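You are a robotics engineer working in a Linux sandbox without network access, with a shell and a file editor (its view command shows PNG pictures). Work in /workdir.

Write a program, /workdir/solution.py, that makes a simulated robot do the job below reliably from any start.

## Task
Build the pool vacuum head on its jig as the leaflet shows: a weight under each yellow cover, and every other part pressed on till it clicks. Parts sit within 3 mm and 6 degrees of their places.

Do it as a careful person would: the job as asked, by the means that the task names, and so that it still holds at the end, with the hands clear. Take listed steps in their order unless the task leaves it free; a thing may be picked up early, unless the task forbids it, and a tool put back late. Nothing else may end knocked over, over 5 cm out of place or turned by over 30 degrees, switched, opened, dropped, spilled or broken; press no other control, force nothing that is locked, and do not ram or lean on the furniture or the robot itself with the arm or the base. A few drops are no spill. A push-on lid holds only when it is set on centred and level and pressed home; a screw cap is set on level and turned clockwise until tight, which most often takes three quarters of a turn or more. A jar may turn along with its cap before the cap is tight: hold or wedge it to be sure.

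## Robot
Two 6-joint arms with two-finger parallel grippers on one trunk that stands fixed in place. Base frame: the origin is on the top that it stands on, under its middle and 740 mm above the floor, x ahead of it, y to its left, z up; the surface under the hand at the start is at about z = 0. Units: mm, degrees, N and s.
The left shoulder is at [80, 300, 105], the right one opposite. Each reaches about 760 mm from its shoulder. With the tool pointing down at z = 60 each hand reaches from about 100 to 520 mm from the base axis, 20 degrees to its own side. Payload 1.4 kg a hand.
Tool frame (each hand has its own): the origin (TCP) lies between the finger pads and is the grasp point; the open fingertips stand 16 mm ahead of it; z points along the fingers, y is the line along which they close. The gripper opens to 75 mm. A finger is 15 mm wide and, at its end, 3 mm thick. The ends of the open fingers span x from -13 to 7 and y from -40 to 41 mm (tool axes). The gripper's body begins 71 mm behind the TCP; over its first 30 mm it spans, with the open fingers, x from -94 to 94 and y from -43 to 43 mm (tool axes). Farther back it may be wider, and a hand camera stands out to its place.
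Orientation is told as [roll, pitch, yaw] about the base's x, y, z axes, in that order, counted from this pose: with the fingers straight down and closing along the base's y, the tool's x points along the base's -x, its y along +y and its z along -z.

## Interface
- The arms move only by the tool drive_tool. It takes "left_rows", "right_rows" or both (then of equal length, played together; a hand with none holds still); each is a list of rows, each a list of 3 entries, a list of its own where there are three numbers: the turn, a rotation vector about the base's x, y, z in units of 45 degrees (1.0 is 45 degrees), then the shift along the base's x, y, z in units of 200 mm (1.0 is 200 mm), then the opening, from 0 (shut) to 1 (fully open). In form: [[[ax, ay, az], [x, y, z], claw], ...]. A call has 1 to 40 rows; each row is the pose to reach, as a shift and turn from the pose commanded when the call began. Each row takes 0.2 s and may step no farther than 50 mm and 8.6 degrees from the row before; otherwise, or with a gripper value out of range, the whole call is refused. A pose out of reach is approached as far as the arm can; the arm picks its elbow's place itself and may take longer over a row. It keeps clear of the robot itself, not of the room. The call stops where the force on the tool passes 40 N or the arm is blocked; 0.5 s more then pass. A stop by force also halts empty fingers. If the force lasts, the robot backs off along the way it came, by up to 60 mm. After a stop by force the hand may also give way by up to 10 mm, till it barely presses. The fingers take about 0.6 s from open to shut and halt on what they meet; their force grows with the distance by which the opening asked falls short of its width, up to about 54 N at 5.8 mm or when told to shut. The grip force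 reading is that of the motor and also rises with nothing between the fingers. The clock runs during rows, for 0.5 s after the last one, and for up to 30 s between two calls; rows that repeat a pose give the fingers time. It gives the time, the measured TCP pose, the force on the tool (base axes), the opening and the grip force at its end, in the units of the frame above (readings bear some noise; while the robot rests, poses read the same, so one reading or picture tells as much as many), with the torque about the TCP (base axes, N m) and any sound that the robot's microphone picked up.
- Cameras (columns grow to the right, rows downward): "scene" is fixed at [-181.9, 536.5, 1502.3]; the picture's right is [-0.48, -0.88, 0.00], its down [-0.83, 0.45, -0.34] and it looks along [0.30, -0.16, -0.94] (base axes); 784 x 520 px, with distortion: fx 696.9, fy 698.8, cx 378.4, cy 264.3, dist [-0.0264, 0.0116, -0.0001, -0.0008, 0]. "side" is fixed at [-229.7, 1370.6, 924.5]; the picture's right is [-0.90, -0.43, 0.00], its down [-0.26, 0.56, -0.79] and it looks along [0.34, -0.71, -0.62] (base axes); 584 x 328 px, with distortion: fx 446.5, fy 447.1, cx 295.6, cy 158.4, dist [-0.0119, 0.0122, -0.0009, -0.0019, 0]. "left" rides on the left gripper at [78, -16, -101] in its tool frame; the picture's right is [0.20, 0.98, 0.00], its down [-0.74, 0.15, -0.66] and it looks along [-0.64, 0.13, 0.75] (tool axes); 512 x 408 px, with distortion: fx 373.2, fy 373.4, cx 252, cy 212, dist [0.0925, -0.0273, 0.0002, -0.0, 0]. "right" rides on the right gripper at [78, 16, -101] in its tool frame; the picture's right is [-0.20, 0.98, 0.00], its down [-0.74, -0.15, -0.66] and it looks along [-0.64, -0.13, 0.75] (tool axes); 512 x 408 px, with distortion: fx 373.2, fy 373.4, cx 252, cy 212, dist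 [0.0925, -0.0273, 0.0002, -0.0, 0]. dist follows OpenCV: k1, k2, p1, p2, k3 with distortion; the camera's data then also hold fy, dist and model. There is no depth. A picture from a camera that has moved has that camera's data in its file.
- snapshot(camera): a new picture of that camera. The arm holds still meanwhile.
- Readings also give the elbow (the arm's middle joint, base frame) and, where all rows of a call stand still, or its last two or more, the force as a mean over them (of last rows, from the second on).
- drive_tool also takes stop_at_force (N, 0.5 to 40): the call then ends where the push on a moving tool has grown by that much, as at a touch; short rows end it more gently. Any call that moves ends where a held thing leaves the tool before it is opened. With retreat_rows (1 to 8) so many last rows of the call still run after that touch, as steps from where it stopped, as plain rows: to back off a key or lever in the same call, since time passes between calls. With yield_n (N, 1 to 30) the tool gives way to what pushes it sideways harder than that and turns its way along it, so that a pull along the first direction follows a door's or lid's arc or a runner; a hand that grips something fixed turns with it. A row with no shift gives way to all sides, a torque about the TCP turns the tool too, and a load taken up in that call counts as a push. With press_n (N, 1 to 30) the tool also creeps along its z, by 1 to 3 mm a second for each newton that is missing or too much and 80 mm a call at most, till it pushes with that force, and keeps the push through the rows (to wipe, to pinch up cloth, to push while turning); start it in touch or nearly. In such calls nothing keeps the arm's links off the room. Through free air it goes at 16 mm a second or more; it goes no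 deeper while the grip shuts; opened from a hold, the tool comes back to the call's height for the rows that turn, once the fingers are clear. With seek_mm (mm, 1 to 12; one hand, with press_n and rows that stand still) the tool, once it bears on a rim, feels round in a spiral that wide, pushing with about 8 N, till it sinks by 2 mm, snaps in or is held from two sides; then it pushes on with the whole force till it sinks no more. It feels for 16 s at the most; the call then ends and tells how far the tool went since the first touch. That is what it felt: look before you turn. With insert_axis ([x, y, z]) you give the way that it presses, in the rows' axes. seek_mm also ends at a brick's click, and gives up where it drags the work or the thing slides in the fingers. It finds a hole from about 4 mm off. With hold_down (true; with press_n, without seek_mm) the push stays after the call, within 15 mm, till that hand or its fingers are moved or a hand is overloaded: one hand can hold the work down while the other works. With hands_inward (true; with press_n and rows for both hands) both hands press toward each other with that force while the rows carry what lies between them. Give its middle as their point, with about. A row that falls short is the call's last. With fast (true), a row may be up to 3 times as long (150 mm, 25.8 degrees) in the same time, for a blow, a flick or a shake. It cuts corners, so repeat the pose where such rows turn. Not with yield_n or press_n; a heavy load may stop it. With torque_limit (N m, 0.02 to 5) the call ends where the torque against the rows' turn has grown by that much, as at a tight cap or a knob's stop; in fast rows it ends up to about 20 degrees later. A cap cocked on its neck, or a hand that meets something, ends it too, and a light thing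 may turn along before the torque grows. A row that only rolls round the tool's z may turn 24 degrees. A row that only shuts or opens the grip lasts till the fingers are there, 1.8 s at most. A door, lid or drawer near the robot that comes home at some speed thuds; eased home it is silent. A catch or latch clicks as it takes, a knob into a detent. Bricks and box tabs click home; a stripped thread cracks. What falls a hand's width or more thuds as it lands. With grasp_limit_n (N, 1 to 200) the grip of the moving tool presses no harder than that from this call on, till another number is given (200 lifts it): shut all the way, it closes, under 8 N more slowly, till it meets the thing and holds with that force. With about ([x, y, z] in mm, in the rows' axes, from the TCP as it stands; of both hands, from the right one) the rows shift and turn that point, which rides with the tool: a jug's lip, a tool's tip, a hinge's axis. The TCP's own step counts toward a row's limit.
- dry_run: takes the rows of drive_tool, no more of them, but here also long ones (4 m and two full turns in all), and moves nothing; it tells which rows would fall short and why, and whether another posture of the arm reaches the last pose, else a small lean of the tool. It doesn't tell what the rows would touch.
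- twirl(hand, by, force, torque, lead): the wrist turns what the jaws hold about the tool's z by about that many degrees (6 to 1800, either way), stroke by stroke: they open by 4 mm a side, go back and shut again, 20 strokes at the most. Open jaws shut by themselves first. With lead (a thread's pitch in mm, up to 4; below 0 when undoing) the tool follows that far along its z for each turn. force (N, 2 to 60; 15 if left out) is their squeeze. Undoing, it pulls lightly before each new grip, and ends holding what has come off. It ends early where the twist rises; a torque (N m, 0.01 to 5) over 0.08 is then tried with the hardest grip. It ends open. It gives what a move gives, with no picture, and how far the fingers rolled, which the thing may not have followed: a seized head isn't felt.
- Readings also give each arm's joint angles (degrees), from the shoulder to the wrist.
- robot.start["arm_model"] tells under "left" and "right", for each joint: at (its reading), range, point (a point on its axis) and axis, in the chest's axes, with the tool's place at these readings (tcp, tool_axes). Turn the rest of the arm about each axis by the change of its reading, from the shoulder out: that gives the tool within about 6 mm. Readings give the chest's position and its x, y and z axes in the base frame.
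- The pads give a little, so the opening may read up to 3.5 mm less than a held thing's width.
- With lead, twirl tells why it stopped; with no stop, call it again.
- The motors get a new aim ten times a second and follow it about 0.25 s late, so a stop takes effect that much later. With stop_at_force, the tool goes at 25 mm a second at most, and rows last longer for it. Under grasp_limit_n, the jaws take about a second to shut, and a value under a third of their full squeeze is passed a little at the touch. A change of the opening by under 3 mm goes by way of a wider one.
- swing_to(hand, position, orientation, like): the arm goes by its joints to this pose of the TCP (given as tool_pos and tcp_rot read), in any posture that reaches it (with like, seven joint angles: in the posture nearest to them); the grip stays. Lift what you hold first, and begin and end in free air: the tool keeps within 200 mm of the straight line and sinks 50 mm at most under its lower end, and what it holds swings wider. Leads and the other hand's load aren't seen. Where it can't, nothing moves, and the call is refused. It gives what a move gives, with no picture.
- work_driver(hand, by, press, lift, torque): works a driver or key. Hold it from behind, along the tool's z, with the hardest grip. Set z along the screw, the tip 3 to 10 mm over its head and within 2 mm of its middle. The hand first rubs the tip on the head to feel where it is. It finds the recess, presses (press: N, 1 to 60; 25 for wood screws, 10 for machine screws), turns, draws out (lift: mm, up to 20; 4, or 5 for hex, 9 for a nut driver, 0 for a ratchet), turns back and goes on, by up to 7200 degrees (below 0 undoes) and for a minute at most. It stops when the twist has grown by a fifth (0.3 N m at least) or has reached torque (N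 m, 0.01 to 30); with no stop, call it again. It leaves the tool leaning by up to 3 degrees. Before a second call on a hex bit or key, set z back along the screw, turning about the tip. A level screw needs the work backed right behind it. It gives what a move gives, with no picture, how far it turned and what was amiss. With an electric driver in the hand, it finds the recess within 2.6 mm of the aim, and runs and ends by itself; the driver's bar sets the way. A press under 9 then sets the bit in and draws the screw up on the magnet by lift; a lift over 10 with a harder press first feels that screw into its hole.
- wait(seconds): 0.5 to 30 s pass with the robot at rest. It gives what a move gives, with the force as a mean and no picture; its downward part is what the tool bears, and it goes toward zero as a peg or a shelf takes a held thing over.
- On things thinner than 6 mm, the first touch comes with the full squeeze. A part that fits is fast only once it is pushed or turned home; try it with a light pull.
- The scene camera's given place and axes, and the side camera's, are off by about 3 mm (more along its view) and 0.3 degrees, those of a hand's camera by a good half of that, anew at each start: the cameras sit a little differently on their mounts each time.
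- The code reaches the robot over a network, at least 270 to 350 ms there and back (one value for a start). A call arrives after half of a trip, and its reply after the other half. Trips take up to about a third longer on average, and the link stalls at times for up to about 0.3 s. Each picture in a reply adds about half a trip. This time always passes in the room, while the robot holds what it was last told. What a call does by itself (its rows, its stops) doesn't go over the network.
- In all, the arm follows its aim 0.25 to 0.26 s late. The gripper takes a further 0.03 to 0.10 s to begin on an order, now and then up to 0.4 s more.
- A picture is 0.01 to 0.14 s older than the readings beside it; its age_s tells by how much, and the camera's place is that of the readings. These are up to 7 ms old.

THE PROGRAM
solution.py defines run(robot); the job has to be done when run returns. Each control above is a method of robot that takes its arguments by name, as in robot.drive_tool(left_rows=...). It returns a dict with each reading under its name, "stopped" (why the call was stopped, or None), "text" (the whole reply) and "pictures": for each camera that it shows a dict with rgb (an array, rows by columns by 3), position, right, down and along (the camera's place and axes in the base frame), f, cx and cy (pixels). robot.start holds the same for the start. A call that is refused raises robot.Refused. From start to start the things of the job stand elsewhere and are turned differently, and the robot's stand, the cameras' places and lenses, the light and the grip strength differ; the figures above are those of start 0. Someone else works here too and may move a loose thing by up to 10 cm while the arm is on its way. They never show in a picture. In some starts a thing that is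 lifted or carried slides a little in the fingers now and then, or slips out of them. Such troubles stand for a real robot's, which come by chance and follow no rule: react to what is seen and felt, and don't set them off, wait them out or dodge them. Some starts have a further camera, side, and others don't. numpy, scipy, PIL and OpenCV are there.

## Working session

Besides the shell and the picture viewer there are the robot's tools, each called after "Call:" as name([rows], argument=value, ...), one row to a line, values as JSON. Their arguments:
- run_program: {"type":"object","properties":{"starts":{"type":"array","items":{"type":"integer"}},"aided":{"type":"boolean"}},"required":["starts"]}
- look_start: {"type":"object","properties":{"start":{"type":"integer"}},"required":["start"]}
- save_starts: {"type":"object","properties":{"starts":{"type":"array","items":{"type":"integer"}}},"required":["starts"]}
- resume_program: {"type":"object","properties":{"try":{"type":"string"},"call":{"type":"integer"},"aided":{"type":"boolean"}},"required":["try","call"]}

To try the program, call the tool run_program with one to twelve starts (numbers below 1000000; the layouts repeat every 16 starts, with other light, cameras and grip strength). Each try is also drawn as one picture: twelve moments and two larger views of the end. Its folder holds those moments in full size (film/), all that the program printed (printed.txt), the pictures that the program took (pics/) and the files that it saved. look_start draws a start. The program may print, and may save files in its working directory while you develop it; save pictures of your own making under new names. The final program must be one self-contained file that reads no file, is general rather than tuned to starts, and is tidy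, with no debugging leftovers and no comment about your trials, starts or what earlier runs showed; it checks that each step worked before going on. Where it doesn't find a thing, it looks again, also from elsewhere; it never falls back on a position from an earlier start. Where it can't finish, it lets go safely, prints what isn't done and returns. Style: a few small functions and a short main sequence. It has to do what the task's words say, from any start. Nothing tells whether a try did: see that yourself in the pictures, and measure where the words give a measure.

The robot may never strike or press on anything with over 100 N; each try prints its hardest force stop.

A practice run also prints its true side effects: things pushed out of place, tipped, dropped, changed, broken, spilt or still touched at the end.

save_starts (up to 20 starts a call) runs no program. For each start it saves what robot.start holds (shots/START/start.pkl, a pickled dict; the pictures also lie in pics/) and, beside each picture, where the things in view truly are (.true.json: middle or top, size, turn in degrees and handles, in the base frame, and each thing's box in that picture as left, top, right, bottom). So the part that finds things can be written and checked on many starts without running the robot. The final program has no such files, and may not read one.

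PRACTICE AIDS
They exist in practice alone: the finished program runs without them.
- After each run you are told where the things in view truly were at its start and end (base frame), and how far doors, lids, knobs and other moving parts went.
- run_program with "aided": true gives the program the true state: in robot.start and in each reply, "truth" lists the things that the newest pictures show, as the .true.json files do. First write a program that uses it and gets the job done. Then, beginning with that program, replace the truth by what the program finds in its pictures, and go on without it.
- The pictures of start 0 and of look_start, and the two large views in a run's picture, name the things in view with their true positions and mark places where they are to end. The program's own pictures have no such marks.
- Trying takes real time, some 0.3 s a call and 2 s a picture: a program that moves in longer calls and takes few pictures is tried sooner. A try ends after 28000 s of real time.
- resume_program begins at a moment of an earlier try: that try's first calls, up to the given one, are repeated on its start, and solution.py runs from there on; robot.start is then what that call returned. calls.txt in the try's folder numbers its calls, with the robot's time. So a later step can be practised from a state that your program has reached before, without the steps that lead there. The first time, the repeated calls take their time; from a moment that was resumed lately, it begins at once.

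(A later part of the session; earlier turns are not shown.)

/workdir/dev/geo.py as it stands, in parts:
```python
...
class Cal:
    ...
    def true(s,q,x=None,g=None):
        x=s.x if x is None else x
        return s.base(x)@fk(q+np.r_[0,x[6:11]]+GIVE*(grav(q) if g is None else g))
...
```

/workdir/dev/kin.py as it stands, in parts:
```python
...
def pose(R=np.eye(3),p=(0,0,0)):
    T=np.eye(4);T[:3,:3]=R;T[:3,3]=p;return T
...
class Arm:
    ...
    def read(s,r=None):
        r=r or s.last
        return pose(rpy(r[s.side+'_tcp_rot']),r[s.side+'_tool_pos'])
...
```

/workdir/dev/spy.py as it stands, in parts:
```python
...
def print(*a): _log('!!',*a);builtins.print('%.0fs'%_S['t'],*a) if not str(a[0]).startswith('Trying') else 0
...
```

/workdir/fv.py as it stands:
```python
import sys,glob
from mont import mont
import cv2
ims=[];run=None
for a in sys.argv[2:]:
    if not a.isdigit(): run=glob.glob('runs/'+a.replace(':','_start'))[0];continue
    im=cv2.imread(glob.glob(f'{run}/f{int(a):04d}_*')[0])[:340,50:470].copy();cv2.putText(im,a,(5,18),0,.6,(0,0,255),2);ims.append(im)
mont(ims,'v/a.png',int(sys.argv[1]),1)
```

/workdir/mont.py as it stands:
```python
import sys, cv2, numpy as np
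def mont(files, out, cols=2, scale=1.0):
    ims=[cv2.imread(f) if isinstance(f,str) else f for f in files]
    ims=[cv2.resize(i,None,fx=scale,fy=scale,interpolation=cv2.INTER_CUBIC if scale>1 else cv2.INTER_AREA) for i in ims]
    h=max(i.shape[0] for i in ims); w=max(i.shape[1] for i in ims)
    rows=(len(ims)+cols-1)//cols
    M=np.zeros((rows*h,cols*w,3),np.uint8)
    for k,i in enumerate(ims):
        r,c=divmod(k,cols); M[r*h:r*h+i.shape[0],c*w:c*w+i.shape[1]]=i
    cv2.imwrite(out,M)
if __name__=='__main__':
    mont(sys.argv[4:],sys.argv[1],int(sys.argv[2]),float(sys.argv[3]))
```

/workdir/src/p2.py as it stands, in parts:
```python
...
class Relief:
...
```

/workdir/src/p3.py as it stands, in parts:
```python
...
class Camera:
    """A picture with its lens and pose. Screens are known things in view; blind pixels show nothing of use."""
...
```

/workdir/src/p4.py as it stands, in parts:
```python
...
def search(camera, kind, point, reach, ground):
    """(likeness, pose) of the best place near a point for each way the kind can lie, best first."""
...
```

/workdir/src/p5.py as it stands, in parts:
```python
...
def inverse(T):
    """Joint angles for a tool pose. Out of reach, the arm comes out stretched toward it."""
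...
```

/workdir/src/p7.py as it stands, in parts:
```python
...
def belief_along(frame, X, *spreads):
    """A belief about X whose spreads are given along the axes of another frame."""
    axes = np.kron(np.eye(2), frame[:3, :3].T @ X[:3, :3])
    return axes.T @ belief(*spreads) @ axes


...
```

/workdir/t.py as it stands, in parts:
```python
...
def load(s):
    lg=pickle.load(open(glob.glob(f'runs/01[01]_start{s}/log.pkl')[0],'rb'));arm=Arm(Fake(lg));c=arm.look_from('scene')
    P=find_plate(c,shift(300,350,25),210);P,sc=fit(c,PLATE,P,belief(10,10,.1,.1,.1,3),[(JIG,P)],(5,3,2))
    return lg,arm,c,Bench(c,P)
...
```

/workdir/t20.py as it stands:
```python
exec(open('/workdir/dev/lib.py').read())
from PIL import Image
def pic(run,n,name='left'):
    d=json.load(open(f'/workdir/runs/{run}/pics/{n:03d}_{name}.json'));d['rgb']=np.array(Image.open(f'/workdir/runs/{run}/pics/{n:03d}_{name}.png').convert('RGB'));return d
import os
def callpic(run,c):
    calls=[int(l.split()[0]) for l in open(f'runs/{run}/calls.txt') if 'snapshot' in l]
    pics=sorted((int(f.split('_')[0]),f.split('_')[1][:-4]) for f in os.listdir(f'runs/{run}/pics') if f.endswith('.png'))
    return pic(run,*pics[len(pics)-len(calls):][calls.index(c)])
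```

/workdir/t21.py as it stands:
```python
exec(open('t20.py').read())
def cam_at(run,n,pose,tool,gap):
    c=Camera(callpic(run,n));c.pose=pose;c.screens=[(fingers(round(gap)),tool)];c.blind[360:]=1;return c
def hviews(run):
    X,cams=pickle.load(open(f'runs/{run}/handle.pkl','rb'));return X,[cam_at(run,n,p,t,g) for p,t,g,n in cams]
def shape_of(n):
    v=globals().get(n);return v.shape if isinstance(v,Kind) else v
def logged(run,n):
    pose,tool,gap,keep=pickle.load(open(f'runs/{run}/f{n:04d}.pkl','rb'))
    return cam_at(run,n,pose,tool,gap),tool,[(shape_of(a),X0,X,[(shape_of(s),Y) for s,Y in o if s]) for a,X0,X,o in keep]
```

Call:
save_starts(starts=[33,34,37,38,41])

```text
shots/33: start.pkl, pics/000_scene.true.json, pics/000_right.true.json, pics/000_left.true.json, pics/000_side.true.json
shots/34: start.pkl, pics/000_scene.true.json, pics/000_right.true.json, pics/000_left.true.json, pics/000_side.true.json
shots/37: start.pkl, pics/000_scene.true.json, pics/000_right.true.json, pics/000_left.true.json, pics/000_side.true.json
shots/38: start.pkl, pics/000_scene.true.json, pics/000_right.true.json, pics/000_left.true.json, pics/000_side.true.json
shots/41: start.pkl, pics/000_scene.true.json, pics/000_right.true.json, pics/000_left.true.json, pics/000_side.true.json
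```

```bash
cd /workdir; cat > t24.py <<'E'
exec(open('t21.py').read().split("if __name__")[0])
run='015_start34'
T=json.load(open('shots/34/pics/000_scene.true.json'))
T=T if isinstance(T,list) else T.get('things',T)
for t in T:
    if 'wheel' in str(t.get('name')) or 'handle' in str(t.get('name')): print({k:v for k,v in t.items() if k!='box'})
G=Relief([])
for n in (450,456,464,468,477,484,521,532,539,549,568,573):
    c,tool,[(sh,X0,X,o)]=logged(run,n)
    gs=[x for _,x in search(c,WHEEL,X[:3,3],30,G)[:3]]
    Y,s=max((fit(c,sh,g,belief_along(ORIGIN,g,20,20,20,15,15,20),o,(12,8,5,3,2,2)) for g in gs),key=lambda f:f[1])
    print(n,inverse(Camera(callpic(run,n)).pose@inv(MOUNT)).round(),'%.2f'%s,Y[:3,3],Y[:3,1])
E
python t24.py 2>&1 | tail -24
```

```text
{'name': 'vacuum wheel', 'centre': [486.0, 805.0, 18.0], 'size': [30.0, 38.0, 38.0], 'yaw': -174.0, 'tilt': 10, 'foot_top_z': [-4.0, 41.0]}
{'name': 'vacuum wheel', 'centre': [310.0, 560.0, 18.0], 'size': [30.0, 38.0, 38.0], 'yaw': -89.0, 'tilt': 10, 'foot_top_z': [-4.0, 41.0]}
{'name': 'vacuum wheel', 'centre': [504.0, 672.0, 18.0], 'size': [30.0, 38.0, 38.0], 'yaw': -160.0, 'tilt': 10, 'foot_top_z': [-4.0, 41.0]}
{'name': 'vacuum wheel', 'centre': [111.0, 506.0, 18.0], 'size': [30.0, 38.0, 38.0], 'yaw': 0.0, 'tilt': 10, 'foot_top_z': [-4.0, 41.0]}
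{'name': 'vacuum wheel', 'centre': [383.0, 805.0, 18.0], 'size': [30.0, 38.0, 38.0], 'yaw': -133.0, 'tilt': 10, 'foot_top_z': [-4.0, 41.0]}
{'name': 'vacuum wheel', 'centre': [405.0, 346.0, 18.0], 'size': [30.0, 38.0, 38.0], 'yaw': -66.0, 'tilt': 10, 'foot_top_z': [-4.0, 41.0]}
{'name': 'vacuum wheel', 'centre': [161.0, 641.0, 18.0], 'size': [30.0, 38.0, 38.0], 'yaw': -59.0, 'tilt': 10, 'foot_top_z': [-4.0, 41.0]}
{'name': 'vacuum wheel', 'centre': [165.0, 745.0, 18.0], 'size': [30.0, 38.0, 38.0], 'yaw': -164.0, 'tilt': 10, 'foot_top_z': [-4.0, 41.0]}
450 [-60.  62.  23.  59.  83. -13.] 0.79 [384.5  822.39  22.63] [-0.68 -0.73 -0.09]
456 [-60.  54.  43.  42.  84.  -9.] 0.82 [381.76 816.29  19.02] [-0.68 -0.73 -0.09]
464 [-44.  62.  22.  66.  80. -13.] 0.48 [514.27 690.72  27.26] [-0.94 -0.33 -0.1 ]
468 [-43.  53.  44.  46.  78. -19.] 0.70 [504.74 681.91  18.55] [-0.94 -0.34 -0.09]
477 [-44.  64.  23.  66.  80. -13.] 0.84 [512.21 689.04  22.45] [-0.94 -0.34 -0.08]
484 [-43.  64.  26.  59.  80. -19.] 0.79 [509.22 687.13  20.16] [-0.94 -0.35 -0.08]
521 [-41.  66.  25.  43. 135.  40.] 0.86 [494.22 824.31  23.92] [-0.99 -0.1  -0.09]
532 [-47.  65.  23.  47. 107.  18.] 0.76 [491.72 823.7   21.73] [-0.99 -0.11 -0.09]
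539 [-54.  66.  28.  35.  73. -29.] 0.82 [487.66 818.28  19.13] [-0.99 -0.11 -0.08]
549 [-42.  67.  24.  41. 130.  40.] 0.26 [505.71 810.76  16.73] [-0.03  0.53  0.85]
568 [-50.  54.  46.  28.  94.   3.] 0.73 [483.72 819.37  18.6 ] [ 0.75 -0.65  0.09]
573 [-53.  52.  55.  19.  86.   2.] 0.13 [460.48 778.92  18.57] [-0.56 -0.83  0.06]
```

```bash
cd /workdir; grep -v "^  call" runs/015_start33/out.txt | cut -c1-220 | sed -n '1,75p'
```

```text
cal 0.70 0.72 0.64 0.65 0.74 0.71 0.68 [-2.56  2.75  0.37 -0.04 -0.73  0.05] [ 0.   -0.07 -0.09 -1.66  0.28 -2.11]
  #22 m_han 0.72/12 [-1.   2.3 -1.8] [-0.2  0.2  4.3]
82s cpu 45 call 22 survey [0, 0, 0, 0, 0] seated 0
 plan weight at [216.  49.   7.] like 0.74 cost 1 w 28 skew 0 q [ 56.  18. 107.  55.  90.  14.] stop None
  #25 m_wei 0.61/4 [-5.2  1.   1.4] [3.1 2.3 5.7]
  #30 m_wei 0.56/1 [0.1 0.5 0.3] [ 1.1 -0.7  0.7]
 picked weight at [211.  51.   9.] like 0.74 cost 2 w 28 skew 0 q [ 56.  21. 104.  59.  90.  19.] stop None gap 27.8
!! Trying again: the weight slipped out.
117s cpu 49 call 41 survey [0, 0, 0, 0, 0] seated 0
 plan weight at [256.  78.   7.] like 0.74 cost 1 w 28 skew 0 q [ 48.  19. 106.  55.  90.   1.] stop None
  #44 m_wei 0.66/4 [-3.3  1.7 -0.8] [  0.1  -0.5 175.4]
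  #49 m_wei 0.57/1 [ 1.  -0.5 -0.5] [-0.7 -0.3  0.2]
 picked weight at [254.  80.   6.] like 0.74 cost 1 w 28 skew 0 q [ 49.  19. 107.  55.  90.  -2.] stop None gap 27.0
  #55 seat (0.64 0.73) 0.73/2 [-1.5 -0.4  1.6] [-0.4  0.8  0.1] 0.75/1 [ 0.4 -0.7 -0.3] [-0.2 -0.1 -0.1]
  #59 seat (0.68 0.67) 0.68/2 [0.  0.1 0. ] [-0.1 -0.1 -0.1] 0.72/1 [ 0.4 -0.3 -0.4] [-0.1 -0.2  0. ]
 pressed weight True [-0.4 -0.5  0.1] lead [-1.   0.5  0.2] lags 0.3 0.7 0.6 0.9 0.4 0.4 0.6 1.2 2.5 W
  #72 check 0.84/1 [-0.2  1.4  0.2] [0.6 1.4 0.6] 0.71/1 [ 0.2 -0.1 -0.3] [-0.2 -0.1  0.1]
172s cpu 52 call 74 survey [0, 0, 0, 0, 0] seated 1
 plan weight at [352. 107.   7.] like 0.68 cost 1 w 28 skew 0 q [29. 27. 94. 58. 90. 42.] stop None
  #76 m_wei 0.70/4 [-3.4  1.6  1. ] [ -3.1   1.2 179.2]
  #79 m_wei 0.80/1 [-0.1 -0.4 -0.6] [ 0.1 -0.6 -0.2]
 picked weight at [349. 109.   7.] like 0.68 cost 2 w 28 skew 0 q [29. 25. 98. 56. 90. 41.] stop None gap 27.3
  #87 seat (0.73 0.74) 0.73/2 [ 0.4 -0.2  0.1] [ 0.2 -0.  -0.2] 0.67/1 [ 0.4 -1.1 -0.5] [-0.3 -0.1 -0.1]
  #90 seat (0.53 0.66) 0.66/2 [-0.8 -0.  -0.5] [0.5 2.6 0.1] 0.62/1 [ 0.6 -1.  -0.5] [-0.2 -0.2 -0.3]
  #92 seat (0.65 0.66) 0.65/2 [-0.  0.  0.] [0.1 0.  0. ] 0.63/1 [ 0.7 -0.2 -0.6] [-0.2 -0.3 -0.1]
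 pressed weight True [-0.6 -0.7 -0.3] lead [-1.3  0.3  0.1] lags -0.4 0.9 0.6 -1.1 -1.0 -0.5 -0.4 1.0 2.3 W
  #105 check 0.89/1 [0.1 0.5 0.3] [1.  0.6 0.2] 0.62/1 [ 0.7 -0.7 -0.2] [-0.2 -0.2 -0.2]
224s cpu 56 call 107 survey [0, 0, 0, 0, 0] seated 2
 plan weight at [450.  91.   7.] like 0.66 cost 3 w 28 skew 0 q [  34.   39.   76.   65.   90. -100.] stop None
  #110 m_wei 0.72/4 [-2.2  1.1 -0.6] [  0.4   1.3 178. ]
  #114 m_wei 0.57/1 [ 0.5  0.6 -0.1] [ 0.5 -0.4  0.2]
 picked weight at [449.  92.   6.] like 0.66 cost 3 w 28 skew 0 q [  33.   38.   78.   64.   89. -102.] stop None gap 27.5
  #120 seat (0.63 0.74) 0.74/2 [ 1.9 -0.3  1. ] [-0.7 -2.8 -1.2] 0.67/1 [ 0.3 -0.2  0.1] [ 0.1  0.  -0. ]
  #123 seat (0.52 0.69) 0.69/2 [-0.8  0.  -0.4] [-0.3  2.9  0.6] 0.69/1 [-0.1  0.5 -0.2] [0.1 0.1 0.1]
  #125 seat (0.67 0.67) 0.67/2 [ 0.  0. -0.] [ 0. -0.  0.] 0.69/1 [0.3 0.8 0.1] [ 0.1 -0.1  0.2]
 pressed weight True [-0.1 -0.7  0.4] lead [-0.5 -0.4  0.7] lags -1.2 -0.8 -0.3 -0.0 0.2 0.7 0.8 1.9 3.1 W
  #138 check 0.82/1 [-0.4  0.7 -0.2] [0.4 1.2 0.2] 0.65/1 [0.2 0.2 0.3] [ 0.1 -0.   0.1]
281s cpu 60 call 140 survey [0, 0, 0, 0, 0] seated 3
 plan weight at [596. -31.   7.] like 0.80 cost 13 w 28 skew 0 q [ 36.  59.  49.  31. 110.  21.] stop None
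  #143 m_wei 0.81/4 [-1.5  0.9 -0.7] [  0.7   0.1 179.3]
  #146 m_wei 0.65/1 [ 4.6  1.7 -1. ] [ 0.5 -1.6  2.3]
  #148 m_wei 0.60/1 [ 7.2 -1.3 -2.5] [ 0.1 -1.1 -1.6]
 picked weight at [607. -29.   3.] like 0.80 cost 13 w 28 skew 0 q [ 36.  58.  50.  31. 109.  21.] stop None gap 27.1
  #158 seat (0.54 0.51) 0.54/2 [0.2 0.1 0.2] [-0.2  0.1  0. ] 0.60/1 [-0.4 -0.   0.4] [-0.  -0.1 -0.5]
  #162 seat (0.51 0.56) 0.51/2 [-0.1 -0.1 -0.3] [-0.1  0.4  0.1] 0.47/1 [0.2 0.1 0.7] [ 0.   0.2 -0.1]
 pressed weight True [3.5 0.4 1.2] lead [2.3 1.9 2.2] lags -0.1 0.6 -0.4 0.2 0.7 0.9 0.9 1.9 3.2 W
  #175 check 0.57/1 [-0.  -1.3  0.4] [ 0.1  3.6 -1.8] 0.67/1 [-0.3 -0.4  0.2] [ 0.  -0.  -0.3]
!! Trying again: the weight does not sit in its seat.
342s cpu 65 call 178 survey [0, 0, 0, 0, 0] seated 3
 plan None
!! Trying again: no way to take a weight to its seat.
349s cpu 67 call 181 survey [0, 0, 0, 0, 0] seated 3
 plan None
!! Trying again: no way to take a weight to its seat.
354s cpu 68 call 184 survey [0, 0, 0, 0, 0] seated 3
 plan None
!! Trying again: no way to take a weight to its seat.
359s cpu 70 call 187 survey [0, 0, 0, 0, 0] seated 3
 plan None
!! Trying again: no way to take a weight to its seat.
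364s cpu 71 call 190 survey [0, 0, 0, 0, 0] seated 3
 plan None
!! Trying again: no way to take a weight to its seat.
368s cpu 73 call 193 survey [0, 0, 0, 0, 0] seated 3
 plan None
!! Trying again: no way to take a weight to its seat.
373s cpu 74 call 196 survey [0, 0, 0, 0, 0] seated 3
 plan None
!! Trying again: no way to take a weight to its seat.
378s cpu 76 call 199 survey [0, 0, 0, 0, 0] seated 3
 plan None
!! Trying again: no way to take a weight to its seat.
383s cpu 77 call 202 survey [0, 0, 0, 0, 0] seated 3
 plan None
!! Trying again: no way to take a weight to its seat.
```

```bash
cd /workdir; grep -v "^  call" runs/015_start37/out.txt | cut -c1-220 | sed -n '1,62p'; python - <<'E'
import json
for s in (33,37,41):
    T=json.load(open(f'/workdir/shots/{s}/pics/000_scene.true.json'));T=T if isinstance(T,list) else T.get('things',T)
    print(s,[(t['name'][-6:],t['centre'],t.get('yaw')) for t in T if 'steel' in t['name'] or 'cuff' in t['name'] or 'plate' in t['name']])
E
```

```text
cal 0.62 0.65 0.68 0.70 0.69 [-26.41   0.38   0.85   0.17   0.04   1.12] [ 0.   -0.23 -1.28 -4.45 -2.67  2.18]
  #18 m_han 0.74/12 [-2.5  0.8 -3.1] [0.5 0.3 5.3]
77s cpu 48 call 18 survey [0, 0, 0, 0, 0] seated 0
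 plan weight at [164. 189.   7.] like 0.74 cost 2 w 28 skew 0 q [ 58. -16. 142.  54.  90. -42.] stop None
  #21 m_wei 0.77/4 [ 0.7 -5.2  0.1] [   0.6   -0.1 -176.9]
  #26 m_wei 0.72/1 [ 0.4 -0.5 -0.5] [-0.1  1.7 -0.3]
 picked weight at [165. 183.   7.] like 0.74 cost 2 w 28 skew 0 q [ 59. -14. 141.  53.  90. -39.] stop None gap 27.7
  #34 seat (0.63 0.68) 0.63/2 [-0.4  0.6  0.1] [ 0.1 -0.2 -0.1] 0.69/1 [ 0.7 -0.5 -0. ] [-0.2 -0.1 -0. ]
  #37 seat (0.59 0.67) 0.67/2 [-1.1 -0.4  1.5] [0.6 0.2 0.1] 0.70/1 [ 1.  -0.7 -0.5] [-0.1 -0.3  0.1]
  #40 seat (0.68 0.68) 0.68/2 [-0. -0.  0.] [0. 0. 0.] 0.69/1 [ 1.4 -1.6 -0.3] [-0.2 -0.3 -0. ]
 pressed weight True [-0.1 -0.6  0.4] lead [-0.8 -0.3  0.3] lags -0.2 0.3 0.3 -0.2 -0.0 -0.3 0.4 1.8 2.7 W
  #53 check 0.73/1 [-0.7  0.9  0.8] [-0.3  1.8  0.1] 0.66/1 [ 1.1 -1.2 -0.1] [-0.2 -0.2 -0.2]
138s cpu 52 call 55 survey [0, 0, 0, 0, 0] seated 1
 plan weight at [118.  -1.   7.] like 0.77 cost 3 w 28 skew 0 q [ 80.  21. 104.  55.  90.  -8.] stop None
  #58 m_wei 0.85/4 [ 0.4 -5.9  1.6] [-0.5 -1.3 -7.7]
  #61 m_wei 0.79/1 [-0.9 -0.6  0.1] [ 0.2  0.8 -0.2]
 picked weight at [117.  -7.   9.] like 0.77 cost 3 w 28 skew 0 q [ 82.  21. 103.  55.  91. -14.] stop None gap 27.4
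  #67 seat (0.73 0.75) 0.73/2 [0.1 0.7 0.2] [-0.2 -0.3 -0.2] 0.69/1 [ 0.8 -0.2 -0.3] [-0.3 -0.2 -0.3]
  #70 seat (0.57 0.59) 0.57/2 [-0.1 -0.   0.2] [ 0.  -0.2 -0. ] 0.59/1 [ 1.1 -0.5 -0.5] [-0.2 -0.2 -0.4]
 pressed weight True [-0.1 -0.5 -1.1] lead [-0.6 -0.8  0.5] lags -0.1 0.2 1.6 0.8 0.7 0.4 0.9 0.6 1.7 2.7 W
  #84 check 0.90/1 [-0.8  0.4  1.7] [0.4 1.5 0. ] 0.61/1 [ 0.8 -0.5 -0.3] [-0.2 -0.1 -0.3]
192s cpu 56 call 86 survey [0, 0, 0, 0, 0] seated 2
 plan weight at [489.  16.   7.] like 0.80 cost 10 w 28 skew 0 q [ 39.  50.  58.  58. 117.  61.] stop None
  look x2 moved 3.4 0.8
  #89 m_wei 0.89/4 [ 4.6 -4.3  0.8] [ -0.1  -0.5 171.5]
  #93 m_wei 0.81/1 [-5.   1.6  0.6] [-0.5  2.2  1. ]
  #95 m_wei 0.78/1 [ 1.7  0.7 -1.4] [ 0.6 -2.  -0.9]
 picked weight at [490.  14.   7.] like 0.80 cost 9 w 28 skew 0 q [ 38.  48.  61.  53. 115.  51.] stop None gap 27.3
!! Trying again: the weight slipped out.
227s cpu 60 call 106 survey [0, 0, 0, 0, 0] seated 2
 plan weight at [503. 133.   7.] like 0.72 cost 9 w 28 skew 0 q [ 18.  35.  83.  41.  77. -30.] stop None
  #109 m_wei 0.74/4 [-1.8 -0.   0.6] [1.1 0.7 3.8]
  #114 m_wei 0.64/1 [ 1.6 -3.3 -1.5] [-1.2 -1.  -0.8]
 picked weight at [503. 129.   6.] like 0.72 cost 9 w 28 skew 0 q [ 19.  35.  82.  42.  79. -26.] stop None gap 27.2
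  #122 seat (0.73 0.71) 0.73/2 [-0.5  0.4 -0.6] [-0.3  0.1 -0.3] 0.67/1 [-0.1  0.1  0.2] [ 0.  -0.1 -0.2]
  #125 seat (0.76 0.77) 0.76/2 [ 0.  0. -0.] [-0.1 -0.1  0. ] 0.65/1 [-0.   1.5  0.3] [ 0.1 -0.   0.1]
 pressed weight True [ 0.4 -0.7 -1.6] lead [0.5 1.6 0.8] lags -0.0 -0.2 -0.3 -0.1 -0.1 -0.6 0.2 0.5 1.8 3.0 W
  #139 check 0.91/1 [-0.5  0.2  2. ] [0.3 0.7 0.1] 0.65/1 [0.  0.3 0.2] [ 0.1  0.  -0. ]
284s cpu 63 call 141 survey [0, 0, 0, 0, 0] seated 3
 plan weight at [613.  48.   7.] like 0.78 cost 48 w 56 skew -13 q [ 32.  53.  61.  26. 123.  33.] stop (array([ 46., 695.,   7.]), array([0., 0., 1.]))
  look x2 moved 5.8 1.3
  #145 m_wei 0.33/4 [-3.   1.   2.3] [   8.9    6.8 -177.7]
  #151 m_wei 0.35/1 [-7.5 -5.8  0.6] [-2.3 -0.6 -7.5]
  #155 m_wei 0.35/1 [-4.7  1.8  0.4] [ 0.4 -0.2 -0.6]
 picked None gap 0.0
!! Trying again: the fingers missed the weight.
323s cpu 68 call 163 survey [0, 0, 0, 0, 0] seated 3
 plan weight at [629.  33.   7.] like 0.84 cost 51 w 56 skew -26 q [ 30.  54.  60.  21. 114.  22.] stop (array([ 46., 695.,   7.]), array([0., 0., 1.]))
  #166 m_wei 0.14/4 [-3.5 23.6 -0.2] [ -1.2  -0.6 161.9]
 picked None gap 74.9
!! Trying again: the weight is not where it was seen.
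347s cpu 72 call 169 survey [0, 0, 0, 0, 0] seated 3
 plan handle at [533. 746.  64.] like 0.73 cost 41 w 28 skew 0 q [-41.  44.  62.  14. 100.   5.] stop (array([ 51., 545.,  68.]), array([0., 0., 1.]))
  look x2 moved 1.5 0.2
  #172 m_han 0.90/12 [-2.2  1.4  2.2] [-0.3  0.7 47.8]
  #177 m_han 0.79/1 [ 0.7 -2.  -0.2] [-0.   0.3 -1. ]
 picked handle at [531. 746.  66.] like 0.73 cost 41 w 28 skew 0 q [-44.  45.  60.  17.  86.  -3.] stop (array([ 51., 545.,  68.]), array([0., 0., 1.])) gap 28.1
 put down lags -1.6 -2.0 0.5 0.7 0.4 0.1 0.2 1.3 2.2 1.1 1.2
  #200 m_han 0.84/12 [ 1.7 -0.7  0.1] [-0.3 -0.1 -2.7]
419s cpu 101 call 200 survey [0, 0, 0, 0, 0] seated 3
 plan weight at [505. 368.   7.] like 0.52 cost 21 w 56 skew 0 q [-10.  28.  93.  34.  84. -12.] stop None
  #203 m_wei 0.41/4 [-15.4 -28.7   0.1] [ -1.8  -1.5 -88.8]
33 [('weight', [345.0, 104.0, 7.0], -78.0), ('weight', [444.0, 87.0, 7.0], 134.0), ('weight', [593.0, -37.0, 7.0], -98.0), ('weight', [207.0, 47.0, 7.0], 53.0)]
37 [('weight', [166.0, 191.0, 7.0], 172.0), ('weight', [119.0, 2.0, 7.0], 174.0), ('weight', [614.0, 46.0, 7.0], -151.0), ('weight', [490.0, 15.0, 7.0], -73.0)]
41 [('weight', [360.0, 2.0, 7.0], -20.0), ('weight', [124.0, 92.0, 7.0], -29.0), ('weight', [356.0, 103.0, 7.0], 164.0), ('weight', [187.0, 1.0, 7.0], 143.0)]
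```

```bash
cd /workdir; python fv.py 3 015:33 143 146 148 158 162 175 015:37 145 151 166
```

```text
(no output)
```

View /workdir/v/a.png

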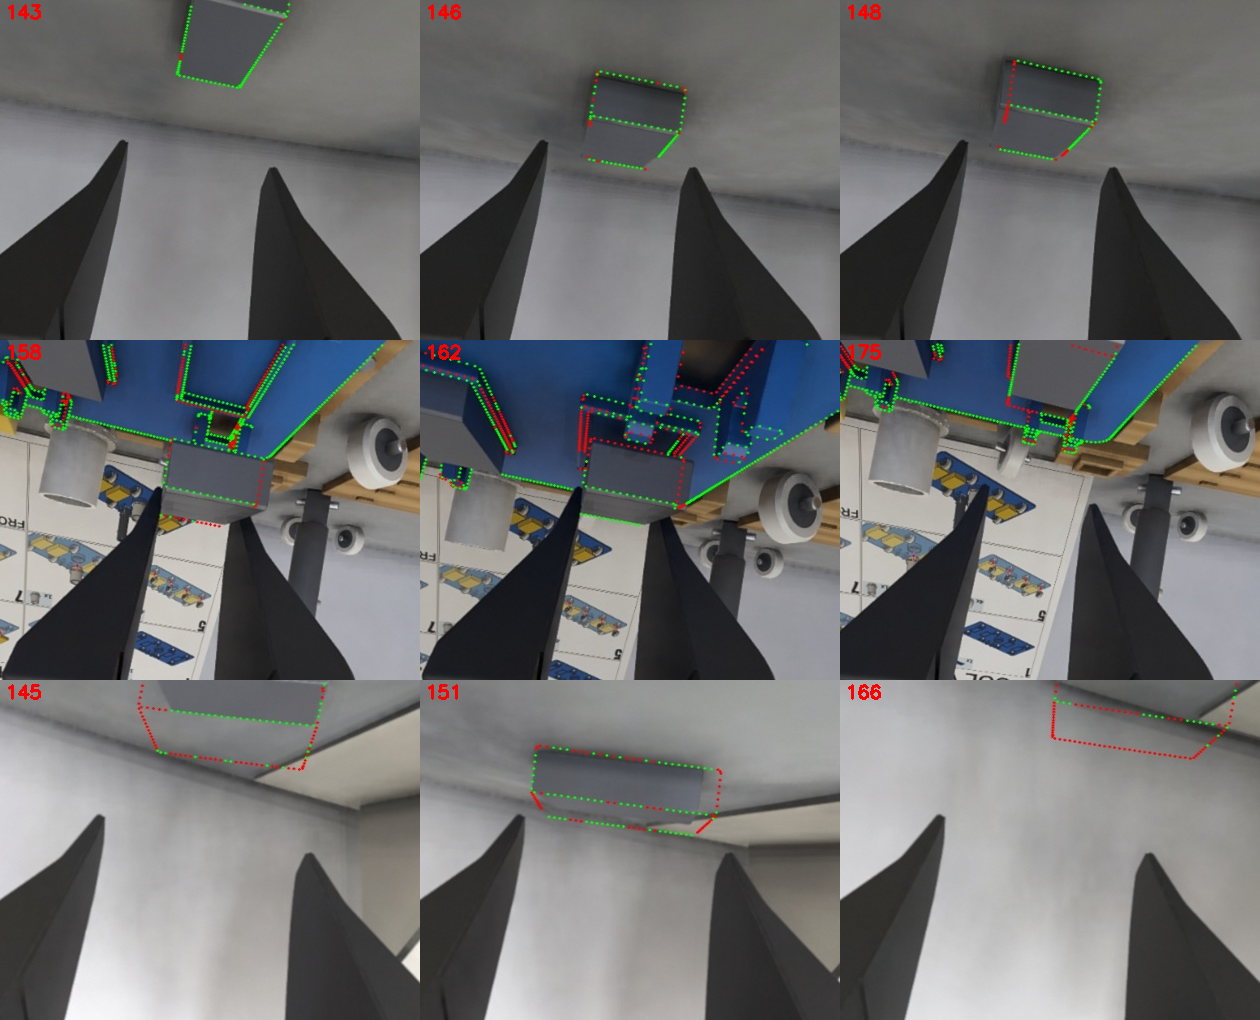

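```bash
cd /workdir; grep -v "^  call" runs/015_start41/out.txt | cut -c1-220 | sed -n '28,80p'; echo; grep -v "^  call" runs/015_start38/out.txt | cut -c1-220 | grep -v "^  #" | sed -n '52,90p'
```

```text
 plan weight at [133.  92.   7.] like 0.70 cost 5 w 28 skew 0 q [ 70. -10. 137.  44.  79. -48.] stop None
  #95 m_wei 0.71/4 [-8.   0.2  0.1] [  0.9   0.4 179.8]
  #98 m_wei 0.75/1 [-0.5  0.2  0.6] [-0.1 -0.3 -0. ]
 picked weight at [124.  93.   8.] like 0.70 cost 5 w 28 skew 0 q [ 71. -11. 137.  43.  78. -46.] stop None gap 27.4
  #106 seat (0.63 0.70) 0.63/2 [-0.4  0.3 -0.2] [-0.  -0.1  0. ] 0.68/1 [0.  0.2 0.3] [-0.  -0.1 -0.1]
  #109 seat (0.70 0.76) 0.70/2 [-0.1 -0.   0.1] [ 0.1 -0.1  0. ] 0.69/1 [-0.   0.7  0.3] [ 0.  -0.2  0. ]
 pressed weight True [ 0.4  0.  -1.1] lead [0.9 0.5 0.1] lags 0.6 0.7 0.2 0.7 -0.2 -0.2 -0.4 0.4 1.7 2.9 W
  #123 check 0.80/1 [ 0.3 -0.4  0.9] [0.3 0.4 0.1] 0.64/1 [0.1 0.2 0.2] [ 0.  -0.1 -0. ]
279s cpu 62 call 125 survey [0, 0, 0, 0, 0] seated 3
 plan hose cuff at [428. 435.  34.] like 0.55 cost 19 w 38 skew 0 q [-20.  28.  84.  58.  90.  -0.] stop (array([ 66., 650.,  34.]), array([0., 0., 1.]))
  #127 m_hos 0.91/4 [1.9 1.6 0.4] [ -0.   -0.  -17.3]
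  #130 m_hos 0.90/1 [-0.2  0.5  0. ] [-0.   0.   3.2]
 picked hose cuff at [430. 437.  34.] like 0.55 cost 19 w 38 skew 0 q [-20.  28.  84.  58.  90.   2.] stop (array([ 66., 650.,  34.]), array([0., 0., 1.])) gap 36.9
 put down lags
!! Trying again: the hose cuff slipped out.
320s cpu 71 call 143 survey [0, 0, 0, 1, 0] seated 3
 plan weight at [110. 739.  14.] like 0.64 cost 45 w 56 skew 13 q [-98.  41.  78.  64.  40. -95.] stop (array([ 66., 650.,   7.]), array([0., 0., 1.]))
  #145 m_wei 0.33/4 [-26.4  11.3  -6.8] [ 124.1   -2.9 -121.2]
 picked None gap 74.7
!! Trying again: the weight is not where it was seen.
346s cpu 77 call 151 survey [0, 0, 0, 1, 0] seated 3
 plan None
!! Trying again: no way to take a weight to its seat.
368s cpu 82 call 158 survey [0, 0, 0, 1, 0] seated 3
 plan None
!! Trying again: no way to take a weight to its seat.
390s cpu 86 call 165 survey [0, 0, 0, 1, 0] seated 3
 plan None
!! Trying again: no way to take a weight to its seat.
412s cpu 92 call 172 survey [0, 0, 0, 1, 0] seated 3
 plan None
!! Trying again: no way to take a weight to its seat.
435s cpu 97 call 179 survey [0, 0, 0, 1, 0] seated 3
 plan None
!! Trying again: no way to take a weight to its seat.
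458s cpu 103 call 186 survey [0, 0, 0, 1, 0] seated 3
 plan None
!! Trying again: no way to take a weight to its seat.
481s cpu 109 call 193 survey [0, 0, 0, 1, 0] seated 3
 plan None
!! Trying again: no way to take a weight to its seat.
506s cpu 115 call 200 survey [0, 0, 0, 1, 0] seated 3
 plan None
!! Trying again: no way to take a weight to its seat.
528s cpu 120 call 207 survey [0, 0, 0, 1, 0] seated 3
 plan None
!! Trying again: no way to take a weight to its seat.
552s cpu 126 call 214 survey [0, 0, 0, 1, 0] seated 3
 plan None
!! Trying again: no way to take a weight to its seat.
575s cpu 132 call 221 survey [0, 0, 0, 1, 0] seated 3
 plan None
!! Trying again: no way to take a weight to its seat.

 plan wheel at [205. 663.  19.] like 0.72 cost 3 w 14 skew 0 q [-64.  30.  84.  64.  86. -63.] stop None
 picked wheel at [205. 663.  20.] like 0.72 cost 5 w 14 skew 0 q [-81.  29.  89.  65.  77.  97.] stop None gap 12.9
 pressed wheel True [ 0.9 -0.3 -0.3] lead [ 0.3  0.3 -0.6] lags 0.5 0.1 0.0 0.3 -0.3 -0.6 -0.8 -1.1 -0.8 -0.1 0.5 -0.1 0.1*
779s cpu 99 call 438 survey [0, 0, 0, 0, 0] seated 11
 plan wheel at [409. 610.  19.] like 0.62 cost 4 w 14 skew 0 q [-44.  37.  73.  55.  76. -43.] stop None
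 picked wheel at [410. 612.  19.] like 0.62 cost 4 w 14 skew 0 q [-40.  39.  69.  59.  84. -44.] stop None gap 12.9
 pressed wheel True [-0.7  0.9 -1.1] lead [0.3 0.8 0.7] lags -0.8 0.4 0.1 0.1 0.5 0.8 1.1 0.9 1.6 2.4 1.6 0.7 1.5 2.2 3.5 W 4.3 5.4*
!! Trying again: the wheel does not sit in its seat.
850s cpu 104 call 484 survey [0, 0, 0, 0, 0] seated 11
 plan wheel at [366. 541.  44.] like 0.45 cost 4 w 14 skew 0 q [-39.  22.  90.  56.  79. -44.] stop None
 picked wheel at [368. 544.  36.] like 0.45 cost 4 w 14 skew 0 q [-38.  26.  86.  60.  83. -38.] stop None gap 12.8
 pressed wheel True [-0.  -0.7  1.9] lead [ 1.1  0.3 -0.2] lags 0.7 -0.5 -0.8 -1.0 0.3 0.3 1.1 0.9 1.6 0.1 0.5 0.9*
897s cpu 107 call 518 survey [0, 0, 0, 0, 0] seated 12
 plan wheel at [341. 773.  28.] like 0.61 cost 3 w 14 skew 0 q [-61.  47.  56.  50.  82. -15.] stop None
 picked wheel at [341. 774.  28.] like 0.61 cost 4 w 14 skew 0 q [-59.  47.  56.  49.  89. -10.] stop None gap 12.9
 pressed wheel True [0.7 0.5 0.4] lead [ 0.3  0.3 -0.6] lags -0.4 -0.1 -0.2 -0.3 -0.3 -0.1 -0.1 -0.4 -0.3 -0.5 0.1 -0.5*
950s cpu 112 call 553 survey [0, 0, 0, 0, 0] seated 13
 plan wheel at [222. 852.  19.] like 0.71 cost 4 w 14 skew 0 q [-70.  48.  59.  41. 108.  27.] stop None
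 picked wheel at [222. 855.  20.] like 0.71 cost 4 w 14 skew 0 q [-72.  49.  57.  43. 101.  27.] stop None gap 12.7
 pressed wheel True [ 0.6 -0.1  0.2] lead [-1.   0.2 -0.4] lags 1.1 -0.7 0.4 0.5 0.4 -0.3 -0.2 -0.4 -0.3 0.4 0.8 0.2 0.7*
1002s cpu 116 call 587 survey [0, 0, 0, 0, 0] seated 14
 plan wheel at [576. 661.  19.] like 0.64 cost 6 w 14 skew 0 q [-34.  51.  59.  26.  95.   5.] stop None
 picked None gap 37.9
!! Trying again: the arm falls short.
1016s cpu 117 call 591 survey [0, 0, 0, 0, 0] seated 14
 plan wheel at [576. 661.  19.] like 0.64 cost 6 w 14 skew 0 q [-34.  51.  59.  26.  95.   5.] stop None
  look x2 moved 2.3 0.2
 picked None gap 37.9
!! Trying again: the wheel lies otherwise than it seemed.
1032s cpu 118 call 597 survey [0, 0, 0, 0, 0] seated 14
 plan wheel at [576. 662.  18.] like 0.64 cost 26 w 14 skew -13 q [-35.  51.  60.  24.  89.  -9.] stop (array([290.,  36.,  19.]), array([0., 0., 1.]))
 picked wheel at [578. 662.  17.] like 0.64 cost 26 w 14 skew -13 q [-35.  52.  58.  26.  90.  -8.] stop (array([290.,  36.,  19.]), array([0., 0., 1.])) gap 13.0
 put down lags -6.1 -1.7 -0.8 -0.7 -0.8 -1.6 -1.2 -1.2 -0.3 1.1 2.2 1.0 -2.6
1095s cpu 130 call 630 survey [0, 0, 0, 0, 0] seated 14
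 plan wheel at [286.  38.  19.] like 0.68 cost 2 w 14 skew 0 q [ 50.  23.  94.  59.  89. -13.] stop None
 picked wheel at [290.  36.  19.] like 0.68 cost 2 w 14 skew 0 q [49. 24. 93. 58. 90. -6.] stop None gap 13.1
 pressed wheel True [ 0.5  0.9 -0.4] lead [ 1.9 -1.5  5.5] lags -0.1 -0.2 -0.7 -0.5 0.4 -0.0 1.0 0.7 -0.0 -0.0 -0.2 -0.0 0.2*
1153s cpu 134 call 669 survey [0, 0, 0, 0, 0] seated 15
 plan None
```

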